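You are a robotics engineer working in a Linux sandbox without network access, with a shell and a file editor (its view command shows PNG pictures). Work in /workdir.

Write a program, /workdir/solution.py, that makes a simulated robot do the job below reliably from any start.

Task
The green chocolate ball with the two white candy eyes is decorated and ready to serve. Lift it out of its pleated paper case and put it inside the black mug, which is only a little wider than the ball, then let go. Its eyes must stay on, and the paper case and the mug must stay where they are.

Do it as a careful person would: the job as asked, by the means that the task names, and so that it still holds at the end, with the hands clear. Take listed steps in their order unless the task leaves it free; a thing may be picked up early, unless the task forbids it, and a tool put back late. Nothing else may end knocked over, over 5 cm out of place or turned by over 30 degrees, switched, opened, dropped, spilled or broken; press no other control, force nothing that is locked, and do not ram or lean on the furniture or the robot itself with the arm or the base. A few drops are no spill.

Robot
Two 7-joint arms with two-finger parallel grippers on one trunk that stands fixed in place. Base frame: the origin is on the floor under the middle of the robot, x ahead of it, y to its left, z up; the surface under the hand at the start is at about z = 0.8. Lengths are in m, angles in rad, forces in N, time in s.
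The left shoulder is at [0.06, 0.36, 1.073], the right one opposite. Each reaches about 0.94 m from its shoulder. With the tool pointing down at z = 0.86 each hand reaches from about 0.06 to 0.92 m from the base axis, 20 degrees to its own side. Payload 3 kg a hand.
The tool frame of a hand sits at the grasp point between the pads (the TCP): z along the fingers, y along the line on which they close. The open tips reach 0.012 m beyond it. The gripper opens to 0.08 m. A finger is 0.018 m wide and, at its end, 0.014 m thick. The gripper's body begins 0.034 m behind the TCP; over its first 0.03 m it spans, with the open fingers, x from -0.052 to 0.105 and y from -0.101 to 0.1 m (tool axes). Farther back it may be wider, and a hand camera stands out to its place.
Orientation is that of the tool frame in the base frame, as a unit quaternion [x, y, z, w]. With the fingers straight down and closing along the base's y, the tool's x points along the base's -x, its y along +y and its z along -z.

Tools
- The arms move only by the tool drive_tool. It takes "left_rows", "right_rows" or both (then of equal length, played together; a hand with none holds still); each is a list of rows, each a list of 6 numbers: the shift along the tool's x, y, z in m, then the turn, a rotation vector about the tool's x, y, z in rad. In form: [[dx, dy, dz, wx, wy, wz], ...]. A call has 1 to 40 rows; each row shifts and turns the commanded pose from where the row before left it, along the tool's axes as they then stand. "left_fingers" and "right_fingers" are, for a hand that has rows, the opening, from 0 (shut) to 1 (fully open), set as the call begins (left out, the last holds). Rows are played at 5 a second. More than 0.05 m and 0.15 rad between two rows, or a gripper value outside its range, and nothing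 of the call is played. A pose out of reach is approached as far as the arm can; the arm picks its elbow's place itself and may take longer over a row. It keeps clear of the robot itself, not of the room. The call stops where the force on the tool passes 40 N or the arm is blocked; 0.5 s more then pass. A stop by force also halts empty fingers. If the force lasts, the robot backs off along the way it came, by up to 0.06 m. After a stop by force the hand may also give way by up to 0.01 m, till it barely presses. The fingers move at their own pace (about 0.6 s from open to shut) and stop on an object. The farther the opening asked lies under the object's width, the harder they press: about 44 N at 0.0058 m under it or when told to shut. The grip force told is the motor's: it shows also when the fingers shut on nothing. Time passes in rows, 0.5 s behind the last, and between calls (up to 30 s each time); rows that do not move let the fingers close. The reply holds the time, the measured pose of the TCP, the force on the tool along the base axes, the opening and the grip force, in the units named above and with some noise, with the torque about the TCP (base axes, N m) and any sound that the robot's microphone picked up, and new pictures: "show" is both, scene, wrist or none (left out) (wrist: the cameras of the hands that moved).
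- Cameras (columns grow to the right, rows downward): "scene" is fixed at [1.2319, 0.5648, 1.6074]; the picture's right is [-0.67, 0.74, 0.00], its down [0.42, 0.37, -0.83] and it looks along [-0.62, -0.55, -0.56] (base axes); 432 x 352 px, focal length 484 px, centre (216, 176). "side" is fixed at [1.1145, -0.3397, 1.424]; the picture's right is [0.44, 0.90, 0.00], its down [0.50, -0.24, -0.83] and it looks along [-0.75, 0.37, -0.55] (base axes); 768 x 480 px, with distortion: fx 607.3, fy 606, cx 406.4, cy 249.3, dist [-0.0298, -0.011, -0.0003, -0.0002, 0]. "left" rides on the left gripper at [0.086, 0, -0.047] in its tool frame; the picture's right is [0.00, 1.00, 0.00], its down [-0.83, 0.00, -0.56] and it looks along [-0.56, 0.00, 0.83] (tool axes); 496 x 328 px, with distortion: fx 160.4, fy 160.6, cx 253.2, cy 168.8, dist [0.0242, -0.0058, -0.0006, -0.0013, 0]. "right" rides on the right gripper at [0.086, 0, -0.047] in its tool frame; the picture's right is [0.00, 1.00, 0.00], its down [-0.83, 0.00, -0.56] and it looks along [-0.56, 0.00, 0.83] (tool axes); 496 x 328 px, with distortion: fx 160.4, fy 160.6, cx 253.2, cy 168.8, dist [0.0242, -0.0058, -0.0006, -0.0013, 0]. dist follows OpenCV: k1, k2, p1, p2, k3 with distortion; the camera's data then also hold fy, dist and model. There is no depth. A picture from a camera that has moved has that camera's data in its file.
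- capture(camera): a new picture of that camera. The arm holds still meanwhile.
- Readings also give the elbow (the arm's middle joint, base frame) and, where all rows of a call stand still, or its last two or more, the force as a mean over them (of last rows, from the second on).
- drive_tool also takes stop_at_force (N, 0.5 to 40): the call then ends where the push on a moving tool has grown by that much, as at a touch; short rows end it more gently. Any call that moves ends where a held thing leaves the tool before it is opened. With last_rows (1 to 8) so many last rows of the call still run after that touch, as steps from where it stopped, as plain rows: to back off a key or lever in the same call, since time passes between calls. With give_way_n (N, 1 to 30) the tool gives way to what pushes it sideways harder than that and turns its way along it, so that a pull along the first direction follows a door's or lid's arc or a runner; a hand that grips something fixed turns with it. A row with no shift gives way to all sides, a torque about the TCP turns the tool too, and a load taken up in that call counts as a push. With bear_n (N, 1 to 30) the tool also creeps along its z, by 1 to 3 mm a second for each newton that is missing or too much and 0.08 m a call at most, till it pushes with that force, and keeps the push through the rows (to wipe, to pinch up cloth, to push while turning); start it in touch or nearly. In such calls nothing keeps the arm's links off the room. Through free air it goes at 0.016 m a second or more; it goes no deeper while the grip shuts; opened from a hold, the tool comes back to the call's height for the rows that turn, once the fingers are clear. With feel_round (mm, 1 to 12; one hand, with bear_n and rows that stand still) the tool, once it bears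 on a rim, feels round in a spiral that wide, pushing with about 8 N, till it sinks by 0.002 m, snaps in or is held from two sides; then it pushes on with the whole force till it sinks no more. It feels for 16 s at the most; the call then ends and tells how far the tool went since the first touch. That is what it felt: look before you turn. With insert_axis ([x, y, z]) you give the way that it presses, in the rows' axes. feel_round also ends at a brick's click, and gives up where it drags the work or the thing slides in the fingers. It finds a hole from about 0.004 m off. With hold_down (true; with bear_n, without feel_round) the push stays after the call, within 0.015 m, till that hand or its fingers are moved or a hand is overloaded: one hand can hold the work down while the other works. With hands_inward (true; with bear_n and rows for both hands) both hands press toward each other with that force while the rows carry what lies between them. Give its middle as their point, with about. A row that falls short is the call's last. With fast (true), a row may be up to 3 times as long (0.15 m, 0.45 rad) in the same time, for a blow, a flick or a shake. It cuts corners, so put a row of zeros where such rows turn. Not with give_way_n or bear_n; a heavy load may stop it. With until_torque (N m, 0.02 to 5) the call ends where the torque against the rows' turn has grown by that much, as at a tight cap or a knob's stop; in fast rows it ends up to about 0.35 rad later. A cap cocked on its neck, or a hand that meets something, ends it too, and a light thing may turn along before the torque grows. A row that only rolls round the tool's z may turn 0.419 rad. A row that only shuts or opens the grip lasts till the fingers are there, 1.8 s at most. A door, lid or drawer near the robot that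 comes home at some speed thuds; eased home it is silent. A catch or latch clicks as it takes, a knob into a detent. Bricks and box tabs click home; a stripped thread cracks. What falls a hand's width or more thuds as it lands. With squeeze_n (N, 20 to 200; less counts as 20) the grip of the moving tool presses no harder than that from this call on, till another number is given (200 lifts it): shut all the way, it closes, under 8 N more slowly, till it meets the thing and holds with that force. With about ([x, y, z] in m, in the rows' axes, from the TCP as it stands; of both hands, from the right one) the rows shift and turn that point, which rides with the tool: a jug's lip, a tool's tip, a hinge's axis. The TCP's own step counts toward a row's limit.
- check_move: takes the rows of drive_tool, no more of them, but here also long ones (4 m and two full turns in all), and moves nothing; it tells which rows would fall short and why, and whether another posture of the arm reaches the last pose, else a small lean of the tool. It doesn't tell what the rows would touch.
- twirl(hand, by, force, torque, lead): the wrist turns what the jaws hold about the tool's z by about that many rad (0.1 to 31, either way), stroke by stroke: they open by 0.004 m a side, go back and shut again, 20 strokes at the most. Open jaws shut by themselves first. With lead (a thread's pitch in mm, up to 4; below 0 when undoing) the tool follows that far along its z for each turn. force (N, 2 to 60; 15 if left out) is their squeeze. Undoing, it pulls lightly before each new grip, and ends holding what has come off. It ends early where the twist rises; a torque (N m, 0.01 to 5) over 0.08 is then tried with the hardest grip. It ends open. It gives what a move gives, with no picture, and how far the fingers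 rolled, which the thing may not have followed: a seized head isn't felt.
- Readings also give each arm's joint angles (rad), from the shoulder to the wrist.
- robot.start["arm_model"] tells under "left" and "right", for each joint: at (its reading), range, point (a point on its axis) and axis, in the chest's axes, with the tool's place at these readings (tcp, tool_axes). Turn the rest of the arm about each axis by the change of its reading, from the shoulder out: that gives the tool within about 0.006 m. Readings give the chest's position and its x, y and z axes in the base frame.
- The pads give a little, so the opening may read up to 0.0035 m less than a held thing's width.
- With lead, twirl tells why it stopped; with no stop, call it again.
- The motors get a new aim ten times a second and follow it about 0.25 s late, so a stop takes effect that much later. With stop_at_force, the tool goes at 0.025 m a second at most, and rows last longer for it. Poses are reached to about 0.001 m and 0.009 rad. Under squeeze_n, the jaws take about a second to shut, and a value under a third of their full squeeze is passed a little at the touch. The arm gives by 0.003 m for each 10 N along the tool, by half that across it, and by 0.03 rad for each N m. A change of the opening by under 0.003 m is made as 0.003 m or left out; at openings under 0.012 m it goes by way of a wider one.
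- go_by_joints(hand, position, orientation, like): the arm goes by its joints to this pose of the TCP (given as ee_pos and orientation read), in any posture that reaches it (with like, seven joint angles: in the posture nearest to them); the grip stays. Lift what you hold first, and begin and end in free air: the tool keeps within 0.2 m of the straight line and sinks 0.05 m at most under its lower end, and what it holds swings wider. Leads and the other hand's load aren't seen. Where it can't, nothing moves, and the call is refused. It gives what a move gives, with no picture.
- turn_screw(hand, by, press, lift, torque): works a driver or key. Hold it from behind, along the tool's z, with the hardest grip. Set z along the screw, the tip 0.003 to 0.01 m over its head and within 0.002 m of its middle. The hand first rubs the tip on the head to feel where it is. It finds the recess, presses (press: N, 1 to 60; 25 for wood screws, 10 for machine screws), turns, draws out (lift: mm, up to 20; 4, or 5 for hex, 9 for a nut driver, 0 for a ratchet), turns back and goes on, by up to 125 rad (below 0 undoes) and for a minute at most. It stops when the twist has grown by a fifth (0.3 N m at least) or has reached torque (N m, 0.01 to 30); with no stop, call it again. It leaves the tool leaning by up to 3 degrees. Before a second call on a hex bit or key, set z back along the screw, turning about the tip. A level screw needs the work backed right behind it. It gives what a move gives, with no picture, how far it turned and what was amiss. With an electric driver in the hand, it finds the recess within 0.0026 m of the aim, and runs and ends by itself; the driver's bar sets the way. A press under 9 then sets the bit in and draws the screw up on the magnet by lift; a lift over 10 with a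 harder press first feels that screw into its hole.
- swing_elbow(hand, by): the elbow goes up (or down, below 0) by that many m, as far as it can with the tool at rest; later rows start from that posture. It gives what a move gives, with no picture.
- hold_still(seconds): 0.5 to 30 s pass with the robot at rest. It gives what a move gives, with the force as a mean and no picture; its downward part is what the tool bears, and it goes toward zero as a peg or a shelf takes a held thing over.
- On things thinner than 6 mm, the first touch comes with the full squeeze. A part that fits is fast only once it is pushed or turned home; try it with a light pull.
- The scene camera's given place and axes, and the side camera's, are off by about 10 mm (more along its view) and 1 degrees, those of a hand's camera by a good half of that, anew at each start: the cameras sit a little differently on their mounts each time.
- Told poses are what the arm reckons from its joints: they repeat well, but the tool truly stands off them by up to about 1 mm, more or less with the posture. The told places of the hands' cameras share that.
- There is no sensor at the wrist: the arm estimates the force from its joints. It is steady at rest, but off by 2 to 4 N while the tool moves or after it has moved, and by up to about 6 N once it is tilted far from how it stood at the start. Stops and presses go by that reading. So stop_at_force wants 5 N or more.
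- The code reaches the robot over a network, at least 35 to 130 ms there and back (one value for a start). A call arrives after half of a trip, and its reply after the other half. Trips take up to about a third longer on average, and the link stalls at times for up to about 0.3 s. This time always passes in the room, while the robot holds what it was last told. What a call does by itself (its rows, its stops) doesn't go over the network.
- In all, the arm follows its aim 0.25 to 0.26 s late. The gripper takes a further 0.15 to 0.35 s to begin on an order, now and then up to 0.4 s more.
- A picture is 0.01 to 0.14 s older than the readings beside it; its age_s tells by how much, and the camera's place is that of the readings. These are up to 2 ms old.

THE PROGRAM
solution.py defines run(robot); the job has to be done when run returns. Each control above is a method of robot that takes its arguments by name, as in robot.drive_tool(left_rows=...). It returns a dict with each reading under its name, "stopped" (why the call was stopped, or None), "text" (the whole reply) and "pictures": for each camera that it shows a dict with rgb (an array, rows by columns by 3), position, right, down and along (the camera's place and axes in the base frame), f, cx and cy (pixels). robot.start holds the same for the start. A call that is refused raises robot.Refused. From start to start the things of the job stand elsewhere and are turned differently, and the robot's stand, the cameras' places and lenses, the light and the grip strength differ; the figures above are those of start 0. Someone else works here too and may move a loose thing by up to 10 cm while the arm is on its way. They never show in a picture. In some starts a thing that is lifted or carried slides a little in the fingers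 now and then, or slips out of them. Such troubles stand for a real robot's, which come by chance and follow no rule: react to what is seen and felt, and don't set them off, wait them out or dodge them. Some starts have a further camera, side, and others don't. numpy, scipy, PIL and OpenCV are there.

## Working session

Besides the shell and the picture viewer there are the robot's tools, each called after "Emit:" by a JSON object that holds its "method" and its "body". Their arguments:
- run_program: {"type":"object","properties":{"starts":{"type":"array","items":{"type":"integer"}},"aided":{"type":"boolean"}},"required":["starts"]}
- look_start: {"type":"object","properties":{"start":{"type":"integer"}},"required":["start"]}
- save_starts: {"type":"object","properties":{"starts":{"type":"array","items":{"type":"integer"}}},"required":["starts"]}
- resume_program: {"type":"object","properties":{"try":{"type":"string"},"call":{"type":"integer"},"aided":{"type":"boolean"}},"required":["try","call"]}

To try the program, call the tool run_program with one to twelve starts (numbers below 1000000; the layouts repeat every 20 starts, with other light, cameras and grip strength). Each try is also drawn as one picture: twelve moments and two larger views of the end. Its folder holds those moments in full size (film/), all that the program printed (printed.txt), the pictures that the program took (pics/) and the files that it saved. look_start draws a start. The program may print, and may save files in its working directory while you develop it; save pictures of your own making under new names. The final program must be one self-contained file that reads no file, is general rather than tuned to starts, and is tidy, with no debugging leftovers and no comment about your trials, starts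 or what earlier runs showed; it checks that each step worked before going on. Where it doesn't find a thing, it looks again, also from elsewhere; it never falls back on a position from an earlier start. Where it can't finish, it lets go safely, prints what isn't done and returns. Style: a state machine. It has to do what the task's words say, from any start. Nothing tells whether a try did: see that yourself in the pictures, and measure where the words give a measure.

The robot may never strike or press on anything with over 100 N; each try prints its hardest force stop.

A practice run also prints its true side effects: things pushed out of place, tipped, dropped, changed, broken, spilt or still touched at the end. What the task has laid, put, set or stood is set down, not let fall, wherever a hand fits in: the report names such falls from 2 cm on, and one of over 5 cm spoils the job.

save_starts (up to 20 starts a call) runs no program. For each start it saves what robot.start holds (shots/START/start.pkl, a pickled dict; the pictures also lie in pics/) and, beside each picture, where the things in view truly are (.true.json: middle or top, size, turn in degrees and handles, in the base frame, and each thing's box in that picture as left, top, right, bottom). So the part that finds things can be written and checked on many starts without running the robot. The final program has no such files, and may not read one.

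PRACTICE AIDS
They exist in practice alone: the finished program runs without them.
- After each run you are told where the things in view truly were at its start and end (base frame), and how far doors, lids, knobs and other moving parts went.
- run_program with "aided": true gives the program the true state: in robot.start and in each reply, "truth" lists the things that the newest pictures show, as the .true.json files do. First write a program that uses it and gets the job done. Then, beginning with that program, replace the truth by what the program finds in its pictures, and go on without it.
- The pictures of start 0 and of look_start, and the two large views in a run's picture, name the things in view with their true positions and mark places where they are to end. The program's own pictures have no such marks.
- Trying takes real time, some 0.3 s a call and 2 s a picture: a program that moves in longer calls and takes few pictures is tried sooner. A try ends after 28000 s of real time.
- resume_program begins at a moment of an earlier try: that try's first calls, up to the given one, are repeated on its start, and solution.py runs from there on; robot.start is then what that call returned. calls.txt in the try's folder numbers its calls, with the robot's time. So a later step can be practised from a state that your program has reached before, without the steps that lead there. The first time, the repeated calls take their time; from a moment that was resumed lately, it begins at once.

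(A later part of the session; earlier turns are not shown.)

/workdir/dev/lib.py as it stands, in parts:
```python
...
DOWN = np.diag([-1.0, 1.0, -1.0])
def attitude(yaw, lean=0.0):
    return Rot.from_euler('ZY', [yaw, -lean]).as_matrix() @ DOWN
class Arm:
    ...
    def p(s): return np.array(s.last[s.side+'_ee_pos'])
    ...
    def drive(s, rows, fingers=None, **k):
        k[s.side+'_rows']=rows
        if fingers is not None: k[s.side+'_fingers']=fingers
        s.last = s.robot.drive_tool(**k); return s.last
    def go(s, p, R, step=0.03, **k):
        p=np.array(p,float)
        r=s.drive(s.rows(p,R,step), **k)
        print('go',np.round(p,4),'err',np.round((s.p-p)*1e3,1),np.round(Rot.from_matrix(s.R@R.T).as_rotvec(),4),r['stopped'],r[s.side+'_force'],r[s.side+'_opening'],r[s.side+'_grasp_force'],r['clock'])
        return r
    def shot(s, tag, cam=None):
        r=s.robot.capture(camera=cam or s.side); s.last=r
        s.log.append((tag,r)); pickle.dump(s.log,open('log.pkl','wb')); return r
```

```bash
cd /workdir; python3 - <<'E'
s=open('dev/lib.py').read()
s=s.replace("r=s.robot.capture(camera=cam or s.side); s.last=r\n","r=s.robot.capture(camera=cam or s.side); r={**{k:v for k,v in s.last.items() if k!='pictures'},**r}\n")
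open('dev/lib.py','w').write(s)
E
cat dev/lib.py dev/e1.py > solution.py; ls runs/002_start0; cat runs/002_start0/calls.txt; python3 -c "
import pickle
r=pickle.load(open('runs/002_start0/log.pkl','rb'))[0][1]; print(r.keys(), r['text'])"
```

```text
calls.txt
film
film.png
log.pkl
pics
printed.txt
solution.py
1 2.8 s drive_tool
2 5.3 s drive_tool
3 5.4 s capture
dict_keys(['stopped', 'text', 'taken', 'truth', 'pictures']) taken
```

Emit:
{"method": "run_program", "body": {"starts": [0], "aided": true}}

```text
start 0: the program ran to its end; ended at 30 s after 32 calls; force stops 0; side effects: none; picture: runs/003_start0/film.png
truly, at the start (base frame, m): chocolate bomb with eyes middle [0.762, 0.053, 0.833], turned -90.0 degrees; mug middle [0.509, -0.055, 0.847], turned -176.0 degrees; round piping nozzle middle [0.622, -0.394, 0.814], turned -4.0 degrees; grass piping nozzle middle [0.701, -0.394, 0.814], turned -177.0 degrees; short flameless candle middle [0.798, -0.188, 0.875], turned -50.0 degrees; round-tip piping bag middle [0.619, -0.488, 0.82]; grass-tip piping bag middle [0.702, -0.488, 0.821]; left eye of the bomb middle [0.756, 0.059, 0.866], turned -79.0 degrees; eye dish middle [0.805, -0.41, 0.807], turned -90.0 degrees; right eye of the bomb middle [0.763, 0.043, 0.866], turned -116.0 degrees; skull stopper middle [0.906, -0.122, 0.945], turned -108.0 degrees; skeleton hand ornament middle [0.748, 0.217, 0.821], turned -90.0 degrees; paper case of the bomb with eyes middle [0.762, 0.05, 0.815], turned -70.0 degrees; paper case middle [0.815, -0.535, 0.814], turned -90.0 degrees
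truly, at the end (base frame, m): chocolate bomb with eyes middle [0.528, -0.054, 0.839], turned -90.0 degrees; mug middle [0.509, -0.056, 0.847], turned -176.0 degrees; right eye of the bomb middle [0.53, -0.064, 0.872], turned -116.0 degrees; left eye of the bomb middle [0.522, -0.048, 0.872], turned -79.0 degrees; short flameless candle middle [0.798, -0.188, 0.875], turned -50.0 degrees; paper case of the bomb with eyes middle [0.762, 0.051, 0.815], turned -70.0 degrees; food brush middle [0.833, 0.02, 0.842], turned -111.0 degrees; small bowl middle [0.817, -0.006, 0.82], turned -90.0 degrees; skull stopper middle [0.906, -0.122, 0.945], turned -108.0 degrees; bat stopper middle [0.909, 0.003, 0.934], turned -95.0 degrees; potion bottle middle [0.906, -0.122, 0.864], turned -108.0 degrees; string lights middle [0.861, 0.078, 0.81]; potion bottle middle [0.909, 0.003, 0.858], turned -95.0 degrees; skeleton hand ornament middle [0.748, 0.217, 0.821], turned -90.0 degrees; lace cloth middle [0.887, 0.08, 0.8], its own corners [[0.588, 0.48, 0.8], [0.588, -0.32, 0.8], [1.185, -0.32, 0.8], [1.185, 0.48, 0.8]], 100% lying open; raven stopper middle [1.007, -0.065, 0.954], turned -98.0 degrees
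o [0.762 0.053 0.963] err [-0.7  0.  -0.2] [-0.0032  0.0046  0.0062] None [-0.6, -0.8, -1.2] 0.062 17.1 20.1
go [ 0.528  -0.0537  0.965 ] err [ 0.7  0.8 -0.5] [-0.0043 -0.0013  0.0023] None [-0.2, 0.8, -1.2] 0.062 16.5 22.5
go [ 0.528  -0.0537  0.945 ] err [-0.7 -0.3  0.2] [ 0.0029 -0.0066 -0.0079] None [-1.7, 0.9, -2.5] 0.062 16.7 23.3
go [ 0.528  -0.0537  0.908 ] err [ 0.4 -0.3 -0.6] [0.0023 0.0016 0.0042] stopped in row 4 (left hand): the force on the tool changed by as much as was asked; the commanded pose now lies on the row's line, as far along as the tool got [-0.3, 0.8, -0.1] 0.062 16.6 25.9
clock: 27.7
left_ee_pos: [0.5284, -0.054, 0.9074]
left_orientation: [0.172, 0.985, 0.001, -0.001]
left_force: [-0.7, 1.4, 0.9]
left_mean force: [-0.62, 1.29, 0.69]
left_wrist_torque: [-0.03, -0.05, -0.02]
left_opening: 0.072
left_grasp_force: 0.0
left_joint angles: [0.496, 0.442, 0.244, 1.92, -0.147, 0.799, 0.475]
left_elbow: [0.233, 0.244, 1.3251]
right_ee_pos: [0.4004, -0.5495, 1.2001]
right_orientation: [0.0, 1.0, 0.0, 0.0]
right_force: [-0.8, -0.9, 0.9]
right_mean force: [-0.59, -0.86, 0.95]
right_wrist_torque: [0.11, -0.03, -0.01]
right_opening: 0.08
right_grasp_force: 0.0
right_joint angles: [-0.133, -0.565, -0.291, 2.264, -0.155, 1.426, -0.356]
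right_elbow: [-0.045, -0.3699, 1.3819]
left joints allow a turn about the tool's z of: [4.538, -1.745]
chest position: [0.0001, -0.0001, 1.073]
chest axes: [[1.0, 0.0, 0.0], [0.0, 1.0, 0.0], [0.0, 0.0, 1.0]]
go [ 0.528  -0.0537  0.995 ] err [0.  0.7 0.5] [-0.0056  0.003   0.0023] None [-0.2, -0.2, -0.6] 0.072 0.1 28.9
go [ 0.608  -0.0537  1.015 ] err [ 0.4 -0.   0.2] [ 0.0016 -0.0023 -0.004 ] None [-1.6, 1.7, -0.3] 0.072 0.1 30.2
clock: 30.2
left_ee_pos: [0.6084, -0.0537, 1.0152]
left_orientation: [0.176, 0.984, 0.001, 0.001]
left_force: [-1.6, 1.7, -0.3]
left_wrist_torque: [-0.23, -0.07, -0.05]
left_opening: 0.072
left_grasp_force: 0.1
left_joint angles: [0.456, 0.483, 0.234, 1.552, -0.122, 1.121, 0.361]
left_elbow: [0.2469, 0.2469, 1.3148]
right_ee_pos: [0.4003, -0.5496, 1.2001]
right_orientation: [0.0, 1.0, 0.0, 0.0]
right_force: [0.2, -0.5, 0.2]
right_wrist_torque: [0.19, -0.01, 0.01]
right_opening: 0.08
right_grasp_force: 0.0
right_joint angles: [-0.133, -0.565, -0.291, 2.265, -0.155, 1.424, -0.356]
right_elbow: [-0.045, -0.3699, 1.3819]
left joints allow a turn about the tool's z of: [4.363, -1.745]
chest position: [-0.0, -0.0001, 1.073]
chest axes: [[1.0, 0.0, 0.0001], [0.0, 1.0, 0.0], [-0.0001, 0.0, 1.0]]
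```

```bash
cd /workdir; grep -E "^go|opening|grasp|sound|heard" runs/003_start0/printed.txt | grep -v right | cut -c1-200; python3 - <<'E'
import pickle,cv2,numpy as np
L=pickle.load(open('runs/003_start0/log.pkl','rb'))
ims=[]
for tag,r in L:
    T={t['name']:t for t in r['truth']}
    print(tag,list(r['pictures']),r['left_ee_pos'],T.get('chocolate bomb with eyes',{}).get('centre'))
    if 'left' in r['pictures']:
        im=r['pictures']['left']['rgb'][:,:,::-1].copy(); cv2.putText(im,tag,(5,20),0,0.6,(255,255,255),1); ims.append(im)
while len(ims)%3: ims.append(ims[0]*0)
cv2.imwrite('v/a.png',np.vstack([np.hstack(ims[i:i+3]) for i in range(0,len(ims),3)]))
E
```

```text
go [ 0.4  -0.55  1.2 ] err [ 0.6  0.3 -0.1] [ 0.002 -0.002  0.   ] None [-0.3, -0.8, 0.7] 0.08 0.2 2.8
go [ 0.528  -0.0537  1.015 ] err [-0.8 -0.3  0.5] [ 0.0016 -0.0023  0.0003] None [0.3, 0.7, -0.3] 0.08 0.0 5.3
go [ 0.528  -0.0537  0.945 ] err [-0.6  0.4 -0.4] [-0.0003 -0.002   0.0003] None [0.0, 1.0, -1.4] 0.08 0.0 6.6
go [ 0.528  -0.0537  1.015 ] err [ 0.9 -0.1  0.4] [-0.0013  0.0043  0.0003] None [0.2, 0.3, -2.4] 0.08 0.1 8.0
go [0.742 0.053 0.993] err [ 0.1 -0.7  0.4] [-0.0043 -0.0013 -0.0017] None [-1.2, 1.4, -1.1] 0.08 0.1 10.2
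go [0.762 0.053 0.893] err [ 0.1  0.2 -0.4] [ 0.0023  0.0016 -0.002 ] None [-1.4, 1.4, 0.0] 0.08 0.0 11.6
go [0.762 0.053 0.845] err [0.  0.3 0. ] [ 0.0039 -0.0007 -0.002 ] None [0.7, 0.5, -1.0] 0.08 0.0 14.2
left_opening: 0.062
left_grasp_force: 16.9
go [0.762 0.053 0.883] err [ 0.   0.5 -0.4] [ 0.0039 -0.0007 -0.002 ] None [0.0, 1.1, -1.8] 0.062 16.9 18.8
go [0.762 0.053 0.963] err [-0.7  0.  -0.2] [-0.0032  0.0046  0.0062] None [-0.6, -0.8, -1.2] 0.062 17.1 20.1
go [ 0.528  -0.0537  0.965 ] err [ 0.7  0.8 -0.5] [-0.0043 -0.0013  0.0023] None [-0.2, 0.8, -1.2] 0.062 16.5 22.5
go [ 0.528  -0.0537  0.945 ] err [-0.7 -0.3  0.2] [ 0.0029 -0.0066 -0.0079] None [-1.7, 0.9, -2.5] 0.062 16.7 23.3
go [ 0.528  -0.0537  0.908 ] err [ 0.4 -0.3 -0.6] [0.0023 0.0016 0.0042] stopped in row 4 (left hand): the force on the tool changed by as much as was asked; the commanded pose now lies on the row's l
left_opening: 0.072
left_grasp_force: 0.0
go [ 0.528  -0.0537  0.995 ] err [0.  0.7 0.5] [-0.0056  0.003   0.0023] None [-0.2, -0.2, -0.6] 0.072 0.1 28.9
go [ 0.608  -0.0537  1.015 ] err [ 0.4 -0.   0.2] [ 0.0016 -0.0023 -0.004 ] None [-1.6, 1.7, -0.3] 0.072 0.1 30.2
left_opening: 0.072
left_grasp_force: 0.1
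mug12 ['left'] [0.5272, -0.054, 1.0155] [0.762, 0.053, 0.833]
mug5 ['left'] [0.5274, -0.0533, 0.9446] [0.762, 0.053, 0.833]
b16 ['left'] [0.7421, 0.0523, 0.9934] [0.762, 0.053, 0.833]
b6 ['left'] [0.7621, 0.0532, 0.8926] [0.762, 0.053, 0.833]
b0 ['left'] [0.762, 0.0533, 0.845] [0.762, 0.053, 0.833]
grip ['left'] [0.762, 0.0534, 0.8449] [0.762, 0.054, 0.833]
grip ['side'] [0.762, 0.0534, 0.8449] [0.762, 0.054, 0.833]
lift ['left'] [0.762, 0.0535, 0.8826] [0.761, 0.054, 0.872]
lift ['side'] [0.762, 0.0535, 0.8826] [0.761, 0.054, 0.871]
over ['left'] [0.5287, -0.0529, 0.9645] [0.528, -0.052, 0.953]
over2 ['left'] [0.5273, -0.054, 0.9452] [0.527, -0.053, 0.934]
in ['left'] [0.5284, -0.054, 0.9074] [0.528, -0.054, 0.896]
in ['side'] [0.5284, -0.054, 0.9074] [0.528, -0.054, 0.896]
rel ['left'] [0.5284, -0.054, 0.9074] [0.528, -0.054, 0.839]
up ['left'] [0.528, -0.053, 0.9955] [0.528, -0.054, 0.839]
up2 ['left'] [0.6084, -0.0537, 1.0152] [0.528, -0.054, 0.839]
```

View /workdir/v/a.png

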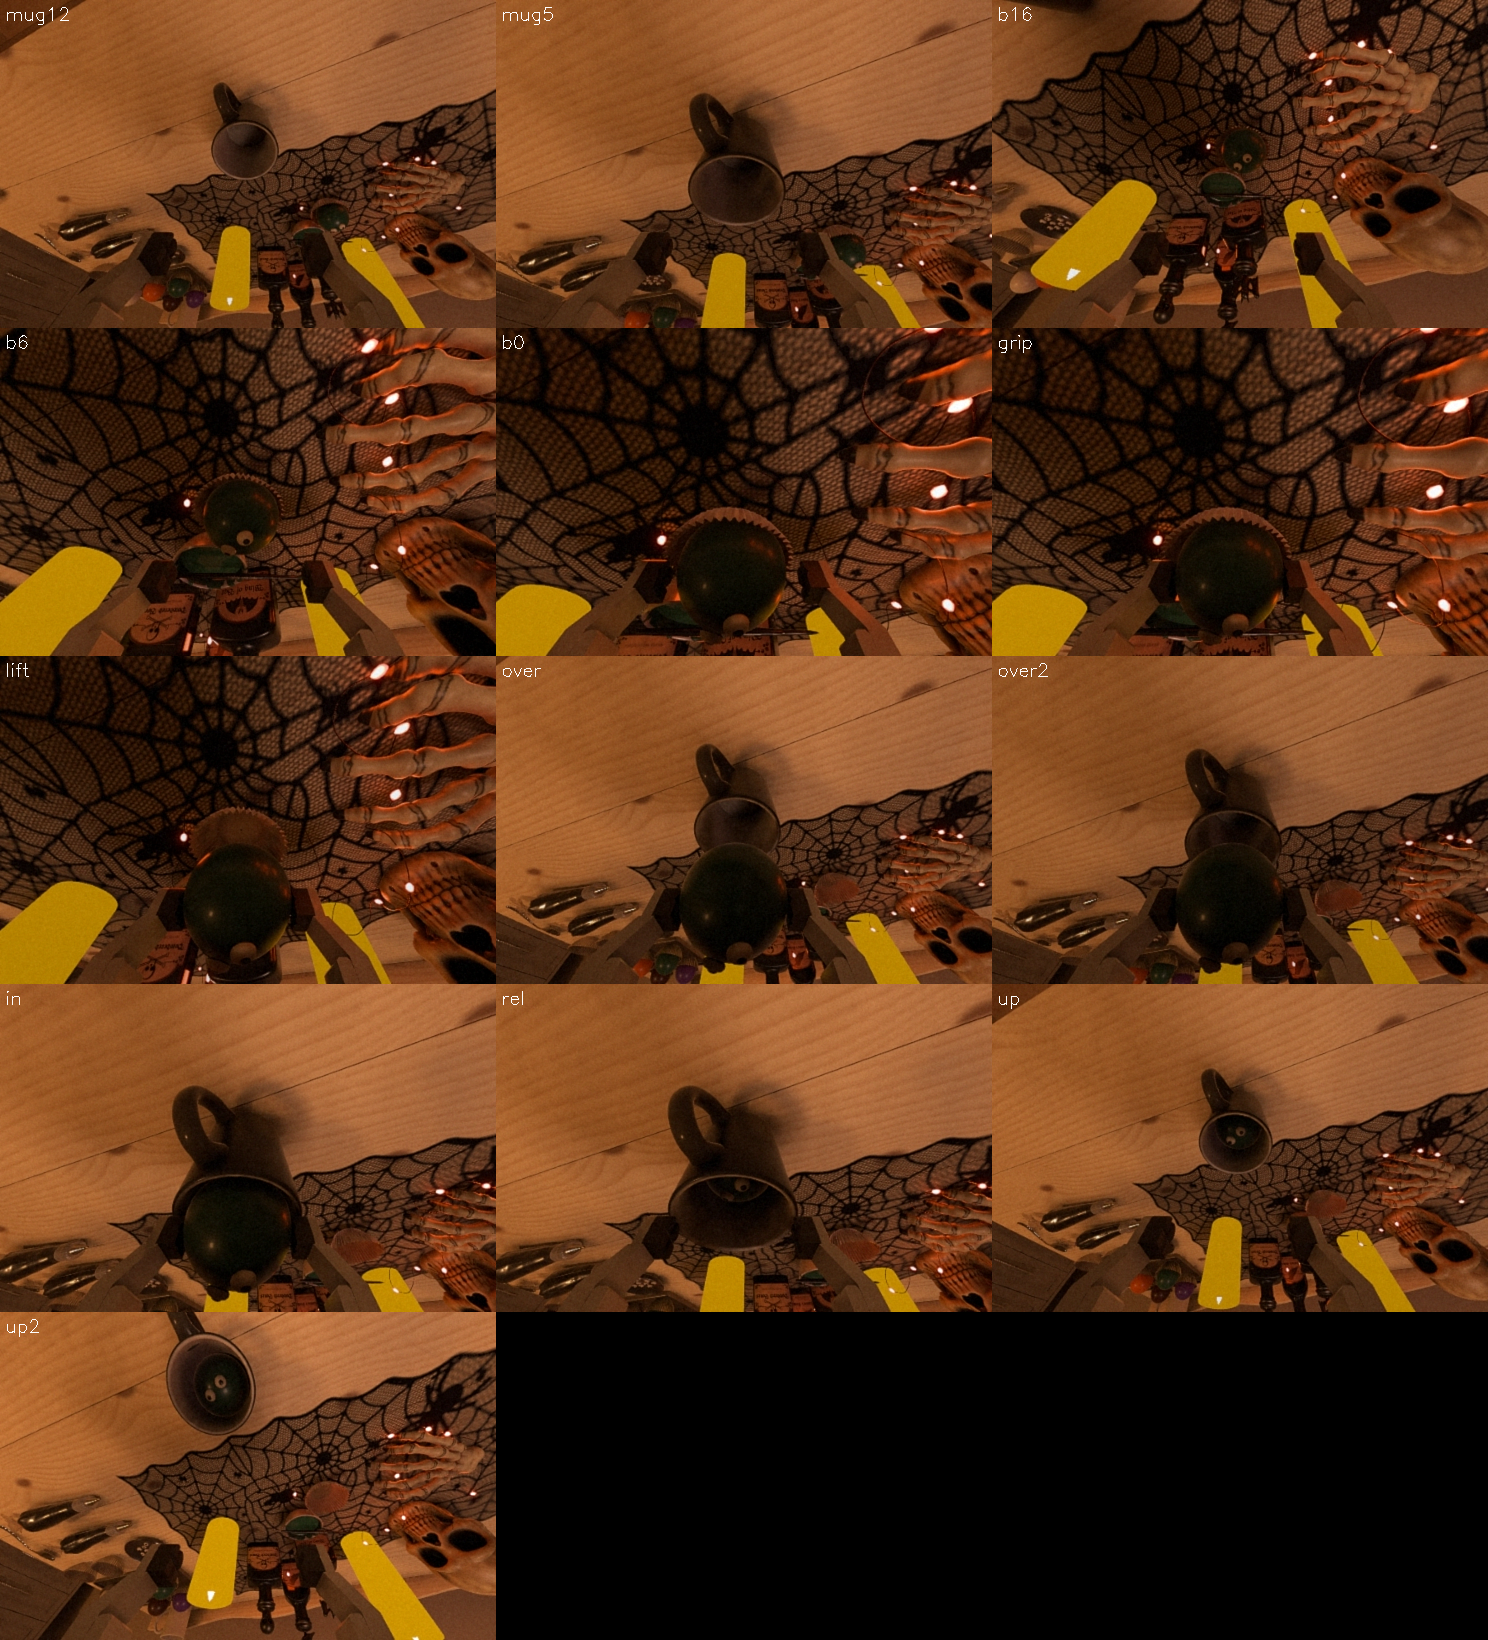

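```bash
cd /workdir; cat > dev/e2.py <<'E'
CAM=np.array([0.086,0,-0.047]); ALONG=np.array([-0.563,0,0.827])
def att(yaw,lean=0,roll=0): return Rot.from_euler('ZYX',[yaw,-lean,roll]).as_matrix()@DOWN
def reach_att(p):
    d=p[:2]-[0.06,0.36]; yaw=np.arctan2(d[1],d[0]); r=np.hypot(*d)
    for a in np.arange(0,0.6,0.02):
        h=p[2]+0.207*np.cos(a)-0.088*np.sin(a)-1.073
        if np.hypot(r-0.088*np.cos(a)-0.207*np.sin(a),h)<0.70: break
    return yaw,a
def run(robot):
    K={}
    def upd(r):
        for t in r['truth']: K[t['name']]=t
    def ball(): return np.array(K['chocolate bomb with eyes']['centre'])
    def mug():
        m=K['mug']; a=np.radians(m['yaw']); mc=np.array(m['centre'])-0.019*np.array([np.cos(a),np.sin(a),0]); mc[2]=0.895; return mc
    upd(robot.start)
    L=Arm(robot,'left'); Rr=Arm(robot,'right')
    def shot(tag,cam=None):
        r=L.shot(tag,cam); upd(r); print('  ',tag,'ball',ball(),'rel',np.round(L.R.T@(ball()-L.p)*1e3),'mug',np.round(mug(),3)); return r
    Rr.go([0.35,-0.55,1.2],attitude(0)); L.last=Rr.last
    L.go([0.42,0.0,1.15],att(0,-0.25)); shot('c0'); shot('scene','scene')
    tgt=ball()+[-0.10,0,-0.033]
    for i,(yaw,lean,roll) in enumerate([(0,0,0),(0,-0.45,0),(1.1,-0.1,0),(0,-0.1,0.4),(0,-0.1,-0.4),(-1.5,-0.1,0),(-2.6,-0.45,0),(-0.7,0.2,0)]):
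        R=att(yaw,lean,roll); a=R@ALONG
        c=tgt-a*(0.30/-a[2])
        L.go(c-R@CAM,R,step=0.04); shot(f'c{i+1}')
    for k in range(3):
        b=ball(); yaw,a=reach_att(b+[0,0,0.012]); R=att(yaw,a); print('lean',yaw,a)
        L.go(b-R[:,2]*0.15,R); shot('b15')
        if np.linalg.norm(ball()-b)>0.003: continue
        L.go(b-R[:,2]*0.065,R); shot('b6')
        if np.linalg.norm(ball()-b)<0.003: break
    L.go(b-R[:,2]*0.012,R,step=0.01,stop_at_force=8); shot('b0')
    r=L.drive([[0]*6]*6,fingers=0.0,squeeze_n=20); shot('grip')
    L.go(L.p+[0,0,0.04],R,step=0.01); shot('lift')
    L.go(L.p+[0,0,0.07],R); shot('lift2')
    mc=mug(); yaw,a=reach_att(mc); R=att(yaw,a)
    L.go(mc+[0,0,0.085],R); shot('over')
    mc=mug()
    L.go(mc+[0,0,0.085],R); shot('over1')
    L.go(mc+[0,0,0.055],R); shot('over2')
    if L.last['left_opening']>0.05:
        off=ball()-L.p; off[2]=0
        r=L.go(mug()-off+[0,0,0.011],R,step=0.01,stop_at_force=6); shot('in')
        r=L.drive([[0]*6]*4,fingers=0.9); shot('rel')
    L.go(mc+[0,0,0.1],R); shot('up')
    R2=att(yaw,-0.3); r=L.go(mc+[0,0,0.16]-R2@CAM,R2); shot('up2'); shot('scene','scene')
E
cat dev/lib.py dev/e2.py > solution.py; sed -i "s/r\['stopped'\],r/(r['stopped'] or '')[:70],r/" solution.py
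```

```text
(no output)
```

Emit:
{"method": "run_program", "body": {"starts": [19,6,9], "aided": true}}

```text
start 19: the program ran to its end; ended at 56 s after 47 calls; force stops 0; side effects: none; picture: runs/004_start19/film.png
truly, at the start (base frame, m): chocolate bomb with eyes middle [0.811, 0.003, 0.833], turned -90.0 degrees; mug middle [0.482, 0.024, 0.847], turned 111.0 degrees; skeleton hand ornament middle [0.798, 0.168, 0.821], turned -90.0 degrees; short flameless candle middle [0.848, -0.238, 0.875], turned -50.0 degrees
truly, at the end (base frame, m): chocolate bomb with eyes middle [0.489, 0.005, 0.841], turned -111.0 degrees; mug middle [0.482, 0.024, 0.847], turned 111.0 degrees; right eye of the bomb middle [0.487, 0.003, 0.875], turned -135.0 degrees; left eye of the bomb middle [0.485, 0.02, 0.871], turned -100.0 degrees; paper case of the bomb with eyes middle [0.813, 0.0, 0.815], turned -70.0 degrees; small bowl middle [0.867, -0.056, 0.82], turned -90.0 degrees; food brush middle [0.883, -0.03, 0.842], turned -111.0 degrees; skeleton hand ornament middle [0.798, 0.168, 0.821], turned -90.0 degrees; short flameless candle middle [0.848, -0.238, 0.875], turned -50.0 degrees; string lights middle [0.911, 0.028, 0.81]; bat stopper middle [0.959, -0.047, 0.934], turned -95.0 degrees; skull stopper middle [0.956, -0.172, 0.945], turned -108.0 degrees; lace cloth middle [0.936, 0.03, 0.8], its own corners [[0.638, 0.43, 0.8], [0.638, -0.37, 0.8], [1.235, -0.37, 0.8], [1.235, 0.43, 0.8]], 100% lying open; potion bottle middle [0.959, -0.047, 0.858], turned -95.0 degrees
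 1.071 ] err [0.7 0.4 1.1] [-0.0043  0.012   0.0058]  [1.2, 2.0, 1.2] 0.08 0.1 30.4
   c8 ball [0.811 0.003 0.833] rel [-239.   65.  290.] mug [0.489 0.006 0.895]
lean -0.44374706275036835 0.24
go [0.7788 0.0183 0.9787] err [-0.4 -0.2  0.6] [ 0.0005 -0.0027 -0.003 ]  [-0.2, 0.2, 0.9] 0.08 0.0 33.8
   b15 ball [0.811 0.003 0.833] rel [  0.   0. 151.] mug [0.489 0.006 0.895]
go [0.797  0.0096 0.8961] err [-0.2  0.3 -0.2] [ 0.0011 -0.0008 -0.005 ]  [-0.1, -0.9, 0.8] 0.08 0.1 35.2
   b6 ball [0.811 0.003 0.833] rel [-0. -0. 65.] mug [0.489 0.006 0.895]
go [0.8084 0.0042 0.8447] err [ 0.1 -0.2 -0.1] [ 0.002  -0.0008  0.0054]  [-1.2, -0.1, 0.7] 0.08 0.1 38.0
   b0 ball [0.811 0.003 0.833] rel [ 0.  0. 12.] mug [0.489 0.006 0.895]
   grip ball [0.813 0.003 0.833] rel [-1.  1. 12.] mug [0.489 0.006 0.895]
go [0.8091 0.0035 0.8848] err [-0.2 -0.2 -0.5] [ 0.0005 -0.0027 -0.003 ]  [-0.5, -0.7, -0.9] 0.0619 18.7 43.1
   lift ball [0.813 0.003 0.873] rel [-1.  1. 12.] mug [0.489 0.006 0.895]
go [0.8089 0.0033 0.9543] err [-0.2  0.5  1.1] [ 0.0011 -0.0008 -0.005 ]  [-0.3, -0.2, 1.0] 0.0619 18.7 44.3
   lift2 ball [0.812 0.003 0.944] rel [-1.  1. 12.] mug [0.489 0.006 0.895]
go [0.4888 0.0063 0.98  ] err [-0.  -1.2  0. ] [-0.0044 -0.0005  0.009 ]  [0.2, -1.2, 0.0] 0.0619 18.9 47.2
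   over ball [0.49  0.005 0.968] rel [-1.  1. 12.] mug [0.489 0.006 0.895]
go [0.4888 0.0063 0.98  ] err [ 0.7 -1.7  0. ] [0.0001 0.0063 0.0001]  [-1.2, -1.2, 0.0] 0.0619 19.0 48.1
   over1 ball [0.49  0.005 0.968] rel [-0.  1. 12.] mug [0.489 0.006 0.895]
go [0.4888 0.0063 0.95  ] err [-0.2  0.9  0.4] [ 0.0024 -0.0051  0.0001]  [0.0, -0.3, -0.5] 0.0619 19.3 49.1
   over2 ball [0.49  0.007 0.938] rel [-1.  1. 12.] mug [0.489 0.006 0.895]
go [0.4874 0.0065 0.906 ] err [ 0.4 -0.1  1.1] [-0.0007 -0.0019  0.0001] stopped in row 5 (left hand): the force on the tool changed by as much [-0.5, -1.9, 0.3] 0.0619 18.8 52.0
   in ball [0.488 0.007 0.895] rel [ 0.  1. 12.] mug [0.489 0.006 0.895]
   rel ball [0.489 0.005 0.841] rel [-2. -0. 66.] mug [0.489 0.006 0.895]
go [0.4888 0.0063 0.995 ] err [-0.3 -0.8  0.5] [0.0026 0.0012 0.0001]  [0.6, -0.9, -0.1] 0.0718 0.0 54.9
   up ball [0.489 0.005 0.841] rel [ -1.  -0. 154.] mug [0.489 0.006 0.895]
go [ 0.5415 -0.0372  0.9847] err [ 0.6  0.6 -0.8] [0.0033 0.0061 0.0004]  [-0.1, -0.5, 2.3] 0.0718 0.0 56.2
   up2 ball [0.489 0.005 0.841] rel [ 21.  -1. 157.] mug [0.489 0.006 0.895]
   scene ball [0.489 0.005 0.841] rel [ 21.  -1. 157.] mug [0.489 0.006 0.895]

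start 6: the program ran to its end; ended at 55 s after 47 calls; force stops 0; side effects: none; picture: runs/004_start6/film.png
truly, at the start (base frame, m): chocolate bomb with eyes middle [0.812, 0.103, 0.833], turned -90.0 degrees; mug middle [0.584, -0.151, 0.847], turned -77.0 degrees
truly, at the end (base frame, m): chocolate bomb with eyes middle [0.58, -0.133, 0.839], turned -120.0 degrees; mug middle [0.584, -0.15, 0.847], turned -77.0 degrees; right eye of the bomb middle [0.558, -0.126, 0.865], turned -129.0 degrees; left eye of the bomb middle [0.561, -0.111, 0.856], turned -122.0 degrees; short flameless candle middle [0.848, -0.138, 0.875], turned -50.0 degrees; round piping nozzle middle [0.672, -0.344, 0.814], turned -4.0 degrees; grass piping nozzle middle [0.751, -0.344, 0.814], turned -177.0 degrees; round-tip piping bag middle [0.669, -0.438, 0.82]; candy eye middle [0.831, -0.348, 0.806], turned 40.0 degrees; candy eye middle [0.851, -0.34, 0.806], turned -170.0 degrees; candy eye middle [0.84, -0.361, 0.806], turned 50.0 degrees; grass-tip piping bag middle [0.752, -0.438, 0.821]; candy eye middle [0.866, -0.332, 0.806], turned 180.0 degrees; skull stopper middle [0.956, -0.072, 0.945], turned -108.0 degrees; candy eye middle [0.863, -0.352, 0.806], turned -20.0 degrees; eye dish middle [0.855, -0.36, 0.807], turned -90.0 degrees
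 ball [0.812 0.103 0.833] rel [-237.   64.  291.] mug [ 0.58  -0.132  0.895]
lean -0.3293110947762967 0.04
go [0.8063 0.1049 0.9829] err [-0.4 -0.1  0. ] [-0.0051  0.0023 -0.0004]  [-0.9, -1.4, -0.4] 0.08 0.2 32.3
   b15 ball [0.812 0.103 0.833] rel [ -0.   1. 150.] mug [ 0.58  -0.132  0.895]
go [0.8095 0.1038 0.8979] err [ 0.1  0.6 -0. ] [ 0.0048  0.0007 -0.0022]  [1.2, -0.6, 0.0] 0.08 0.0 33.6
   b6 ball [0.812 0.103 0.833] rel [-0. -1. 65.] mug [ 0.58  -0.132  0.895]
go [0.8115 0.1032 0.845 ] err [-0.6  0.1 -0.1] [-0.0022 -0.0043 -0.0003]  [0.2, 0.2, 1.4] 0.08 0.1 36.4
   b0 ball [0.812 0.103 0.833] rel [-1.  0. 12.] mug [ 0.58  -0.132  0.895]
   grip ball [0.812 0.103 0.834] rel [ 0.  1. 12.] mug [ 0.58  -0.132  0.895]
go [0.8116 0.1024 0.8858] err [-0.6  0.4 -1.1] [ 0.0037  0.0069 -0.0003]  [0.6, -1.6, -2.6] 0.0618 17.4 41.0
   lift ball [0.811 0.104 0.873] rel [ 1.  1. 12.] mug [ 0.58  -0.132  0.895]
go [0.811  0.1028 0.9547] err [-0.2  0.3 -0.8] [ 0.0024 -0.0009  0.004 ]  [0.5, -1.7, -0.9] 0.0618 17.8 42.3
   lift2 ball [0.811 0.103 0.942] rel [ 0. -0. 12.] mug [ 0.58  -0.132  0.895]
go [ 0.5797 -0.1325  0.98  ] err [-0.   0.7  1. ] [-0.0045 -0.0004 -0.004 ]  [0.3, -0.8, -0.6] 0.0618 17.8 45.4
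   over ball [ 0.58  -0.131  0.969] rel [ 0.  1. 12.] mug [ 0.58  -0.132  0.895]
go [ 0.5797 -0.1325  0.98  ] err [-0.9 -1.1  0.1] [ 0.0048 -0.0041  0.0068]  [-0.9, -1.1, -1.4] 0.0618 17.9 46.3
   over1 ball [ 0.58  -0.132  0.968] rel [ 0.  2. 12.] mug [ 0.58  -0.132  0.895]
go [ 0.5797 -0.1325  0.95  ] err [1.3 0.3 0.5] [ 0.0004 -0.0045 -0.004 ]  [0.4, -0.2, -0.5] 0.0618 17.8 47.3
   over2 ball [ 0.581 -0.131  0.938] rel [ 1.  1. 13.] mug [ 0.58  -0.132  0.895]
go [ 0.5797 -0.1337  0.906 ] err [-0.2 -0.1  1.6] [-0.0011  0.0026 -0.004 ] stopped in row 5 (left hand): the force on the tool changed by as much [-1.2, -1.3, 1.3] 0.0618 17.6 50.1
   in ball [ 0.58  -0.133  0.896] rel [ 0.  1. 12.] mug [ 0.58  -0.132  0.895]
   rel ball [ 0.58  -0.133  0.839] rel [ 0.  1. 69.] mug [ 0.58  -0.131  0.895]
go [ 0.5797 -0.1325  0.995 ] err [0.3 0.4 0. ] [-0.0022  0.0052  0.0068]  [-0.3, -1.0, -1.8] 0.072 0.1 53.3
   up ball [ 0.58  -0.133  0.839] rel [ -1.   0. 156.] mug [ 0.58  -0.131  0.895]
go [ 0.6293 -0.1794  0.9847] err [-21.1  20.4   4.8] [-0.0891 -0.0964 -0.0002]  [-0.9, -1.9, -0.8] 0.072 0.0 54.4
   up2 ball [ 0.58  -0.133  0.839] rel [ 13.  -1. 155.] mug [ 0.58  -0.131  0.895]
   scene ball [ 0.58  -0.133  0.839] rel [ 13.  -1. 155.] mug [ 0.58  -0.131  0.895]

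start 9: the program ran to its end; ended at 55 s after 47 calls; force stops 0; side effects: none; picture: runs/004_start9/film.png
truly, at the start (base frame, m): chocolate bomb with eyes middle [0.711, 0.053, 0.833], turned -90.0 degrees; mug middle [0.317, -0.247, 0.847], turned -100.0 degrees; round piping nozzle middle [0.572, -0.394, 0.814], turned -4.0 degrees; left eye of the bomb middle [0.705, 0.06, 0.866], turned -79.0 degrees; round-tip piping bag middle [0.569, -0.488, 0.82]; right eye of the bomb middle [0.713, 0.044, 0.866], turned -116.0 degrees; grass piping nozzle middle [0.651, -0.394, 0.814], turned -177.0 degrees; skeleton hand ornament middle [0.698, 0.218, 0.821], turned -90.0 degrees; grass-tip piping bag middle [0.652, -0.488, 0.821]; bat stopper middle [0.859, 0.003, 0.934], turned -95.0 degrees; short flameless candle middle [0.748, -0.188, 0.875], turned -50.0 degrees; paper case of the bomb with eyes middle [0.712, 0.05, 0.815], turned -70.0 degrees; resin skull middle [0.884, 0.262, 0.875], turned -50.0 degrees; tall flameless candle middle [0.909, 0.115, 0.895], turned -90.0 degrees; candy eye middle [0.731, -0.398, 0.806], turned 40.0 degrees; food brush middle [0.783, 0.02, 0.842], turned -111.0 degrees
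truly, at the end (base frame, m): chocolate bomb with eyes middle [0.32, -0.228, 0.839], turned -131.0 degrees; mug middle [0.317, -0.247, 0.847], turned -100.0 degrees; right eye of the bomb middle [0.315, -0.236, 0.872], turned -157.0 degrees; left eye of the bomb middle [0.319, -0.219, 0.872], turned -120.0 degrees; round piping nozzle middle [0.572, -0.394, 0.814], turned -4.0 degrees; round-tip piping bag middle [0.569, -0.488, 0.82]; grass piping nozzle middle [0.651, -0.394, 0.814], turned -177.0 degrees; grass-tip piping bag middle [0.652, -0.488, 0.821]; short flameless candle middle [0.748, -0.188, 0.875], turned -50.0 degrees; candy eye middle [0.731, -0.398, 0.806], turned 40.0 degrees; candy eye middle [0.74, -0.411, 0.806], turned 50.0 degrees
908 1.071 ] err [-0.1 -0.1  0.5] [ 0.0018 -0.0009  0.0052]  [0.8, -1.5, -0.9] 0.08 0.0 28.9
   c8 ball [0.711 0.053 0.833] rel [-238.   63.  292.] mug [ 0.32  -0.228  0.895]
lean -0.440656011609191 0.0
go [0.711 0.053 0.983] err [-0.6 -0.7  0.2] [-0.0006  0.0063  0.0011]  [-0.2, -2.2, 1.3] 0.08 0.1 31.8
   b15 ball [0.711 0.053 0.833] rel [ -1.   1. 150.] mug [ 0.32  -0.228  0.895]
go [0.711 0.053 0.898] err [ 0.  -0.2 -1. ] [-0.0004 -0.002  -0.0008]  [0.0, -1.8, 1.4] 0.08 0.0 33.2
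   b6 ball [0.711 0.053 0.833] rel [ 0.  0. 64.] mug [ 0.32  -0.228  0.895]
go [0.711 0.053 0.845] err [ 0.2 -0.5  0.5] [-0.0009 -0.0039 -0.0008]  [1.1, -1.3, 4.0] 0.08 0.0 36.0
   b0 ball [0.711 0.053 0.833] rel [ 0.  0. 12.] mug [ 0.32  -0.228  0.895]
   grip ball [0.712 0.053 0.833] rel [-1.  1. 12.] mug [ 0.32  -0.228  0.895]
go [0.7112 0.0526 0.8854] err [-0.2  0.4  0.1] [-0.0011  0.0043 -0.0008]  [-0.2, 0.0, 0.6] 0.0621 17.3 40.6
   lift ball [0.711 0.053 0.874] rel [-0.  0. 11.] mug [ 0.32  -0.228  0.895]
go [0.711  0.053  0.9555] err [ 0.3  0.6 -1. ] [-0.0039  0.0009 -0.0008]  [1.7, -0.4, -0.9] 0.0621 17.1 41.9
   lift2 ball [0.711 0.054 0.943] rel [ 0.  0. 11.] mug [ 0.32  -0.228  0.895]
go [ 0.3203 -0.2283  0.98  ] err [ 0.2 -1.7 -1.6] [ 0.0012 -0.0055  0.001 ]  [0.3, -0.6, 2.2] 0.0621 17.8 45.9
   over ball [ 0.321 -0.23   0.967] rel [-0.  0. 11.] mug [ 0.32  -0.228  0.895]
go [ 0.3203 -0.2283  0.98  ] err [0.2 0.4 0.5] [0.0016 0.0061 0.001 ]  [1.2, -0.3, 0.1] 0.0621 17.8 46.8
   over1 ball [ 0.321 -0.228  0.969] rel [-0.  0. 11.] mug [ 0.32  -0.228  0.895]
go [ 0.3203 -0.2283  0.95  ] err [-0.1 -0.4 -0.3] [ 0.0006 -0.0028 -0.0007]  [1.1, -1.3, 3.4] 0.0621 17.6 47.9
   over2 ball [ 0.321 -0.229  0.938] rel [-1.  1. 12.] mug [ 0.32  -0.228  0.895]
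go [ 0.3195 -0.228   0.906 ] err [-0.4 -0.4  1.3] [ 0.      0.     -0.0007]  [-1.7, -1.5, 3.5] 0.0621 17.7 50.3
   in ball [ 0.319 -0.228  0.895] rel [ 0.  0. 12.] mug [ 0.32  -0.228  0.895]
   rel ball [ 0.32  -0.228  0.839] rel [-1.  1. 68.] mug [ 0.32  -0.228  0.895]
go [ 0.3203 -0.2283  0.995 ] err [ 0.3 -0.1 -1. ] [-0.0028 -0.0006  0.0037]  [1.7, 0.3, 1.5] 0.072 0.0 53.6
   up ball [ 0.32  -0.228  0.839] rel [  1.  -0. 155.] mug [ 0.32  -0.228  0.895]
go [ 0.3479 -0.2907  0.9847] err [0.6 0.3 0. ] [ 0.0037 -0.0011  0.0053]  [0.2, -2.2, 2.5] 0.072 0.1 55.1
   up2 ball [ 0.32  -0.228  0.839] rel [ 22.  -1. 160.] mug [ 0.32  -0.228  0.895]
   scene ball [ 0.32  -0.228  0.839] rel [ 22.  -1. 160.] mug [ 0.32  -0.228  0.895]
```

```bash
cd /workdir; for s in 19 6 9; do head -20 runs/004_start$s/printed.txt | grep ^go | cut -c1-75; echo; done; cat > dev/show.py <<'E'
import pickle,cv2,numpy as np,sys
def grid(ims,n):
    h=max(i.shape[0] for i in ims); w=max(i.shape[1] for i in ims)
    ims=[cv2.copyMakeBorder(i,0,h-i.shape[0],0,w-i.shape[1],cv2.BORDER_CONSTANT) for i in ims]
    while len(ims)%n: ims.append(ims[0]*0)
    return np.vstack([np.hstack(ims[i:i+n]) for i in range(0,len(ims),n)])
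if __name__=='__main__':
    L=pickle.load(open(sys.argv[1],'rb')); tags=sys.argv[2].split(',')
    ims=[]
    for tag,r in L:
        if tag in tags:
            im=list(r['pictures'].values())[0]['rgb'][:,:,::-1].copy(); cv2.putText(im,tag,(5,20),0,0.6,(255,255,255),1); ims.append(im)
    cv2.imwrite('v/a.png',grid(ims,3))
E
python3 dev/show.py runs/004_start19/log.pkl c0,c1,c2,c3,c4,c5,c6,c7,c8,b15,b6,up2
```

```text
go [ 0.35 -0.55  1.2 ] err [ 0.5  0.4 -0.4] [0. 0. 0.]  [0.9, 0.3, 1.3] 0.0
go [0.42 0.   1.15] err [-0.1 -0.6 -0.2] [ 0.0017 -0.0033 -0.0022]  [0.4, -
go [0.5928 0.003  1.053 ] err [-0.3  0.9  0.2] [-0.002  0.004  0.002]  [-1.
go [0.7234 0.003  1.0203] err [-34.5   0.4   8.5] [ 0.     -0.1227  0.    ]
go [ 0.6738 -0.0702  1.0446] err [-0.3  0.4  0.2] [0.0016 0.0019 0.002 ]  [
go [ 0.6138 -0.0974  1.0483] err [21.8 10.5 -1.6] [-0.1386 -0.0828  0.4285]
go [0.6138 0.1034 1.0483] err [-0.2 -0.6  0.3] [-0.0054 -0.0062 -0.0004]  [
go [0.7052 0.0849 1.0446] err [ 0.2  1.4 -1.4] [ 0.0031  0.0066 -0.0025]  [
go [ 0.7004 -0.0034  1.0203] err [ 0.3 -0.4  0.2] [ 0.0025 -0.0055 -0.0015]
go [0.5474 0.1408 1.071 ] err [0.7 0.4 1.1] [-0.0043  0.012   0.0058]  [1.2

go [ 0.35 -0.55  1.2 ] err [-0.2 -0.7  0.2] [0.002 0.    0.   ]  [1.2, 2.3,
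go [0.42 0.   1.15] err [-0.7  0.4  0.2] [ 0.002   0.0027 -0.0002]  [-0.9, 
go [0.5938 0.103  1.053 ] err [ 0.7 -1.4  0.4] [-0.006  0.004 -0.002]  [-0.
go [0.7244 0.103  1.0203] err [-11.4   1.3   2.9] [ 0.0024 -0.043   0.0015]
go [0.6748 0.0298 1.0446] err [ 0.3 -0.2  0.7] [-0.0018 -0.0002  0.0022]  [
go [0.6148 0.0026 1.0483] err [-0.3  0.4 -0.4] [-0.0012  0.0012 -0.006 ]  [
go [0.6148 0.2034 1.0483] err [-1.1 -0.2  0.5] [ 0.0014 -0.0062  0.0095]  [
go [0.7062 0.1849 1.0446] err [ 0.9 -0.9 -0.3] [-0.0026  0.0067 -0.0082]  [
go [0.7014 0.0966 1.0203] err [-0.   0.6 -0.2] [ 0.0032 -0.0038  0.0033]  [
go [0.5484 0.2408 1.071 ] err [ 0.2 -0.3 -0.8] [ 0.0015 -0.003   0.0009]  [

go [ 0.35 -0.55  1.2 ] err [-0.4 -0.2  0.7] [ 0.002 -0.002  0.002]  [1.2, 0
go [0.42 0.   1.15] err [-0.7 -0.7 -0.2] [ 0.004  -0.0013 -0.0005]  [1.6, -
go [0.4928 0.053  1.053 ] err [-0.6  0.3  0.5] [-0.002  0.008 -0.002]  [0.4
go [0.6234 0.053  1.0203] err [0.9 0.4 0. ] [ 0.0009 -0.0022  0.0039]  [1.1
go [ 0.5738 -0.0202  1.0446] err [0.5 0.5 1.4] [-0.0015 -0.0046  0.0024]  [
go [ 0.5138 -0.0474  1.0483] err [-0.6 -0.  -0.6] [ 0.0008  0.0012 -0.0061]
go [0.5138 0.1534 1.0483] err [-0.7 -0.1 -0.2] [-0.0071 -0.007   0.006 ]  [
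go [0.6052 0.1349 1.0446] err [-0.5  0.1 -0. ] [ 0.0062  0.0011 -0.0042]  [
go [0.6004 0.0466 1.0203] err [ 0.8 -0.7 -0.4] [-0.0029 -0.0005 -0.0025]  [
go [0.4474 0.1908 1.071 ] err [-0.1 -0.1  0.5] [ 0.0018 -0.0009  0.0052]  [
```

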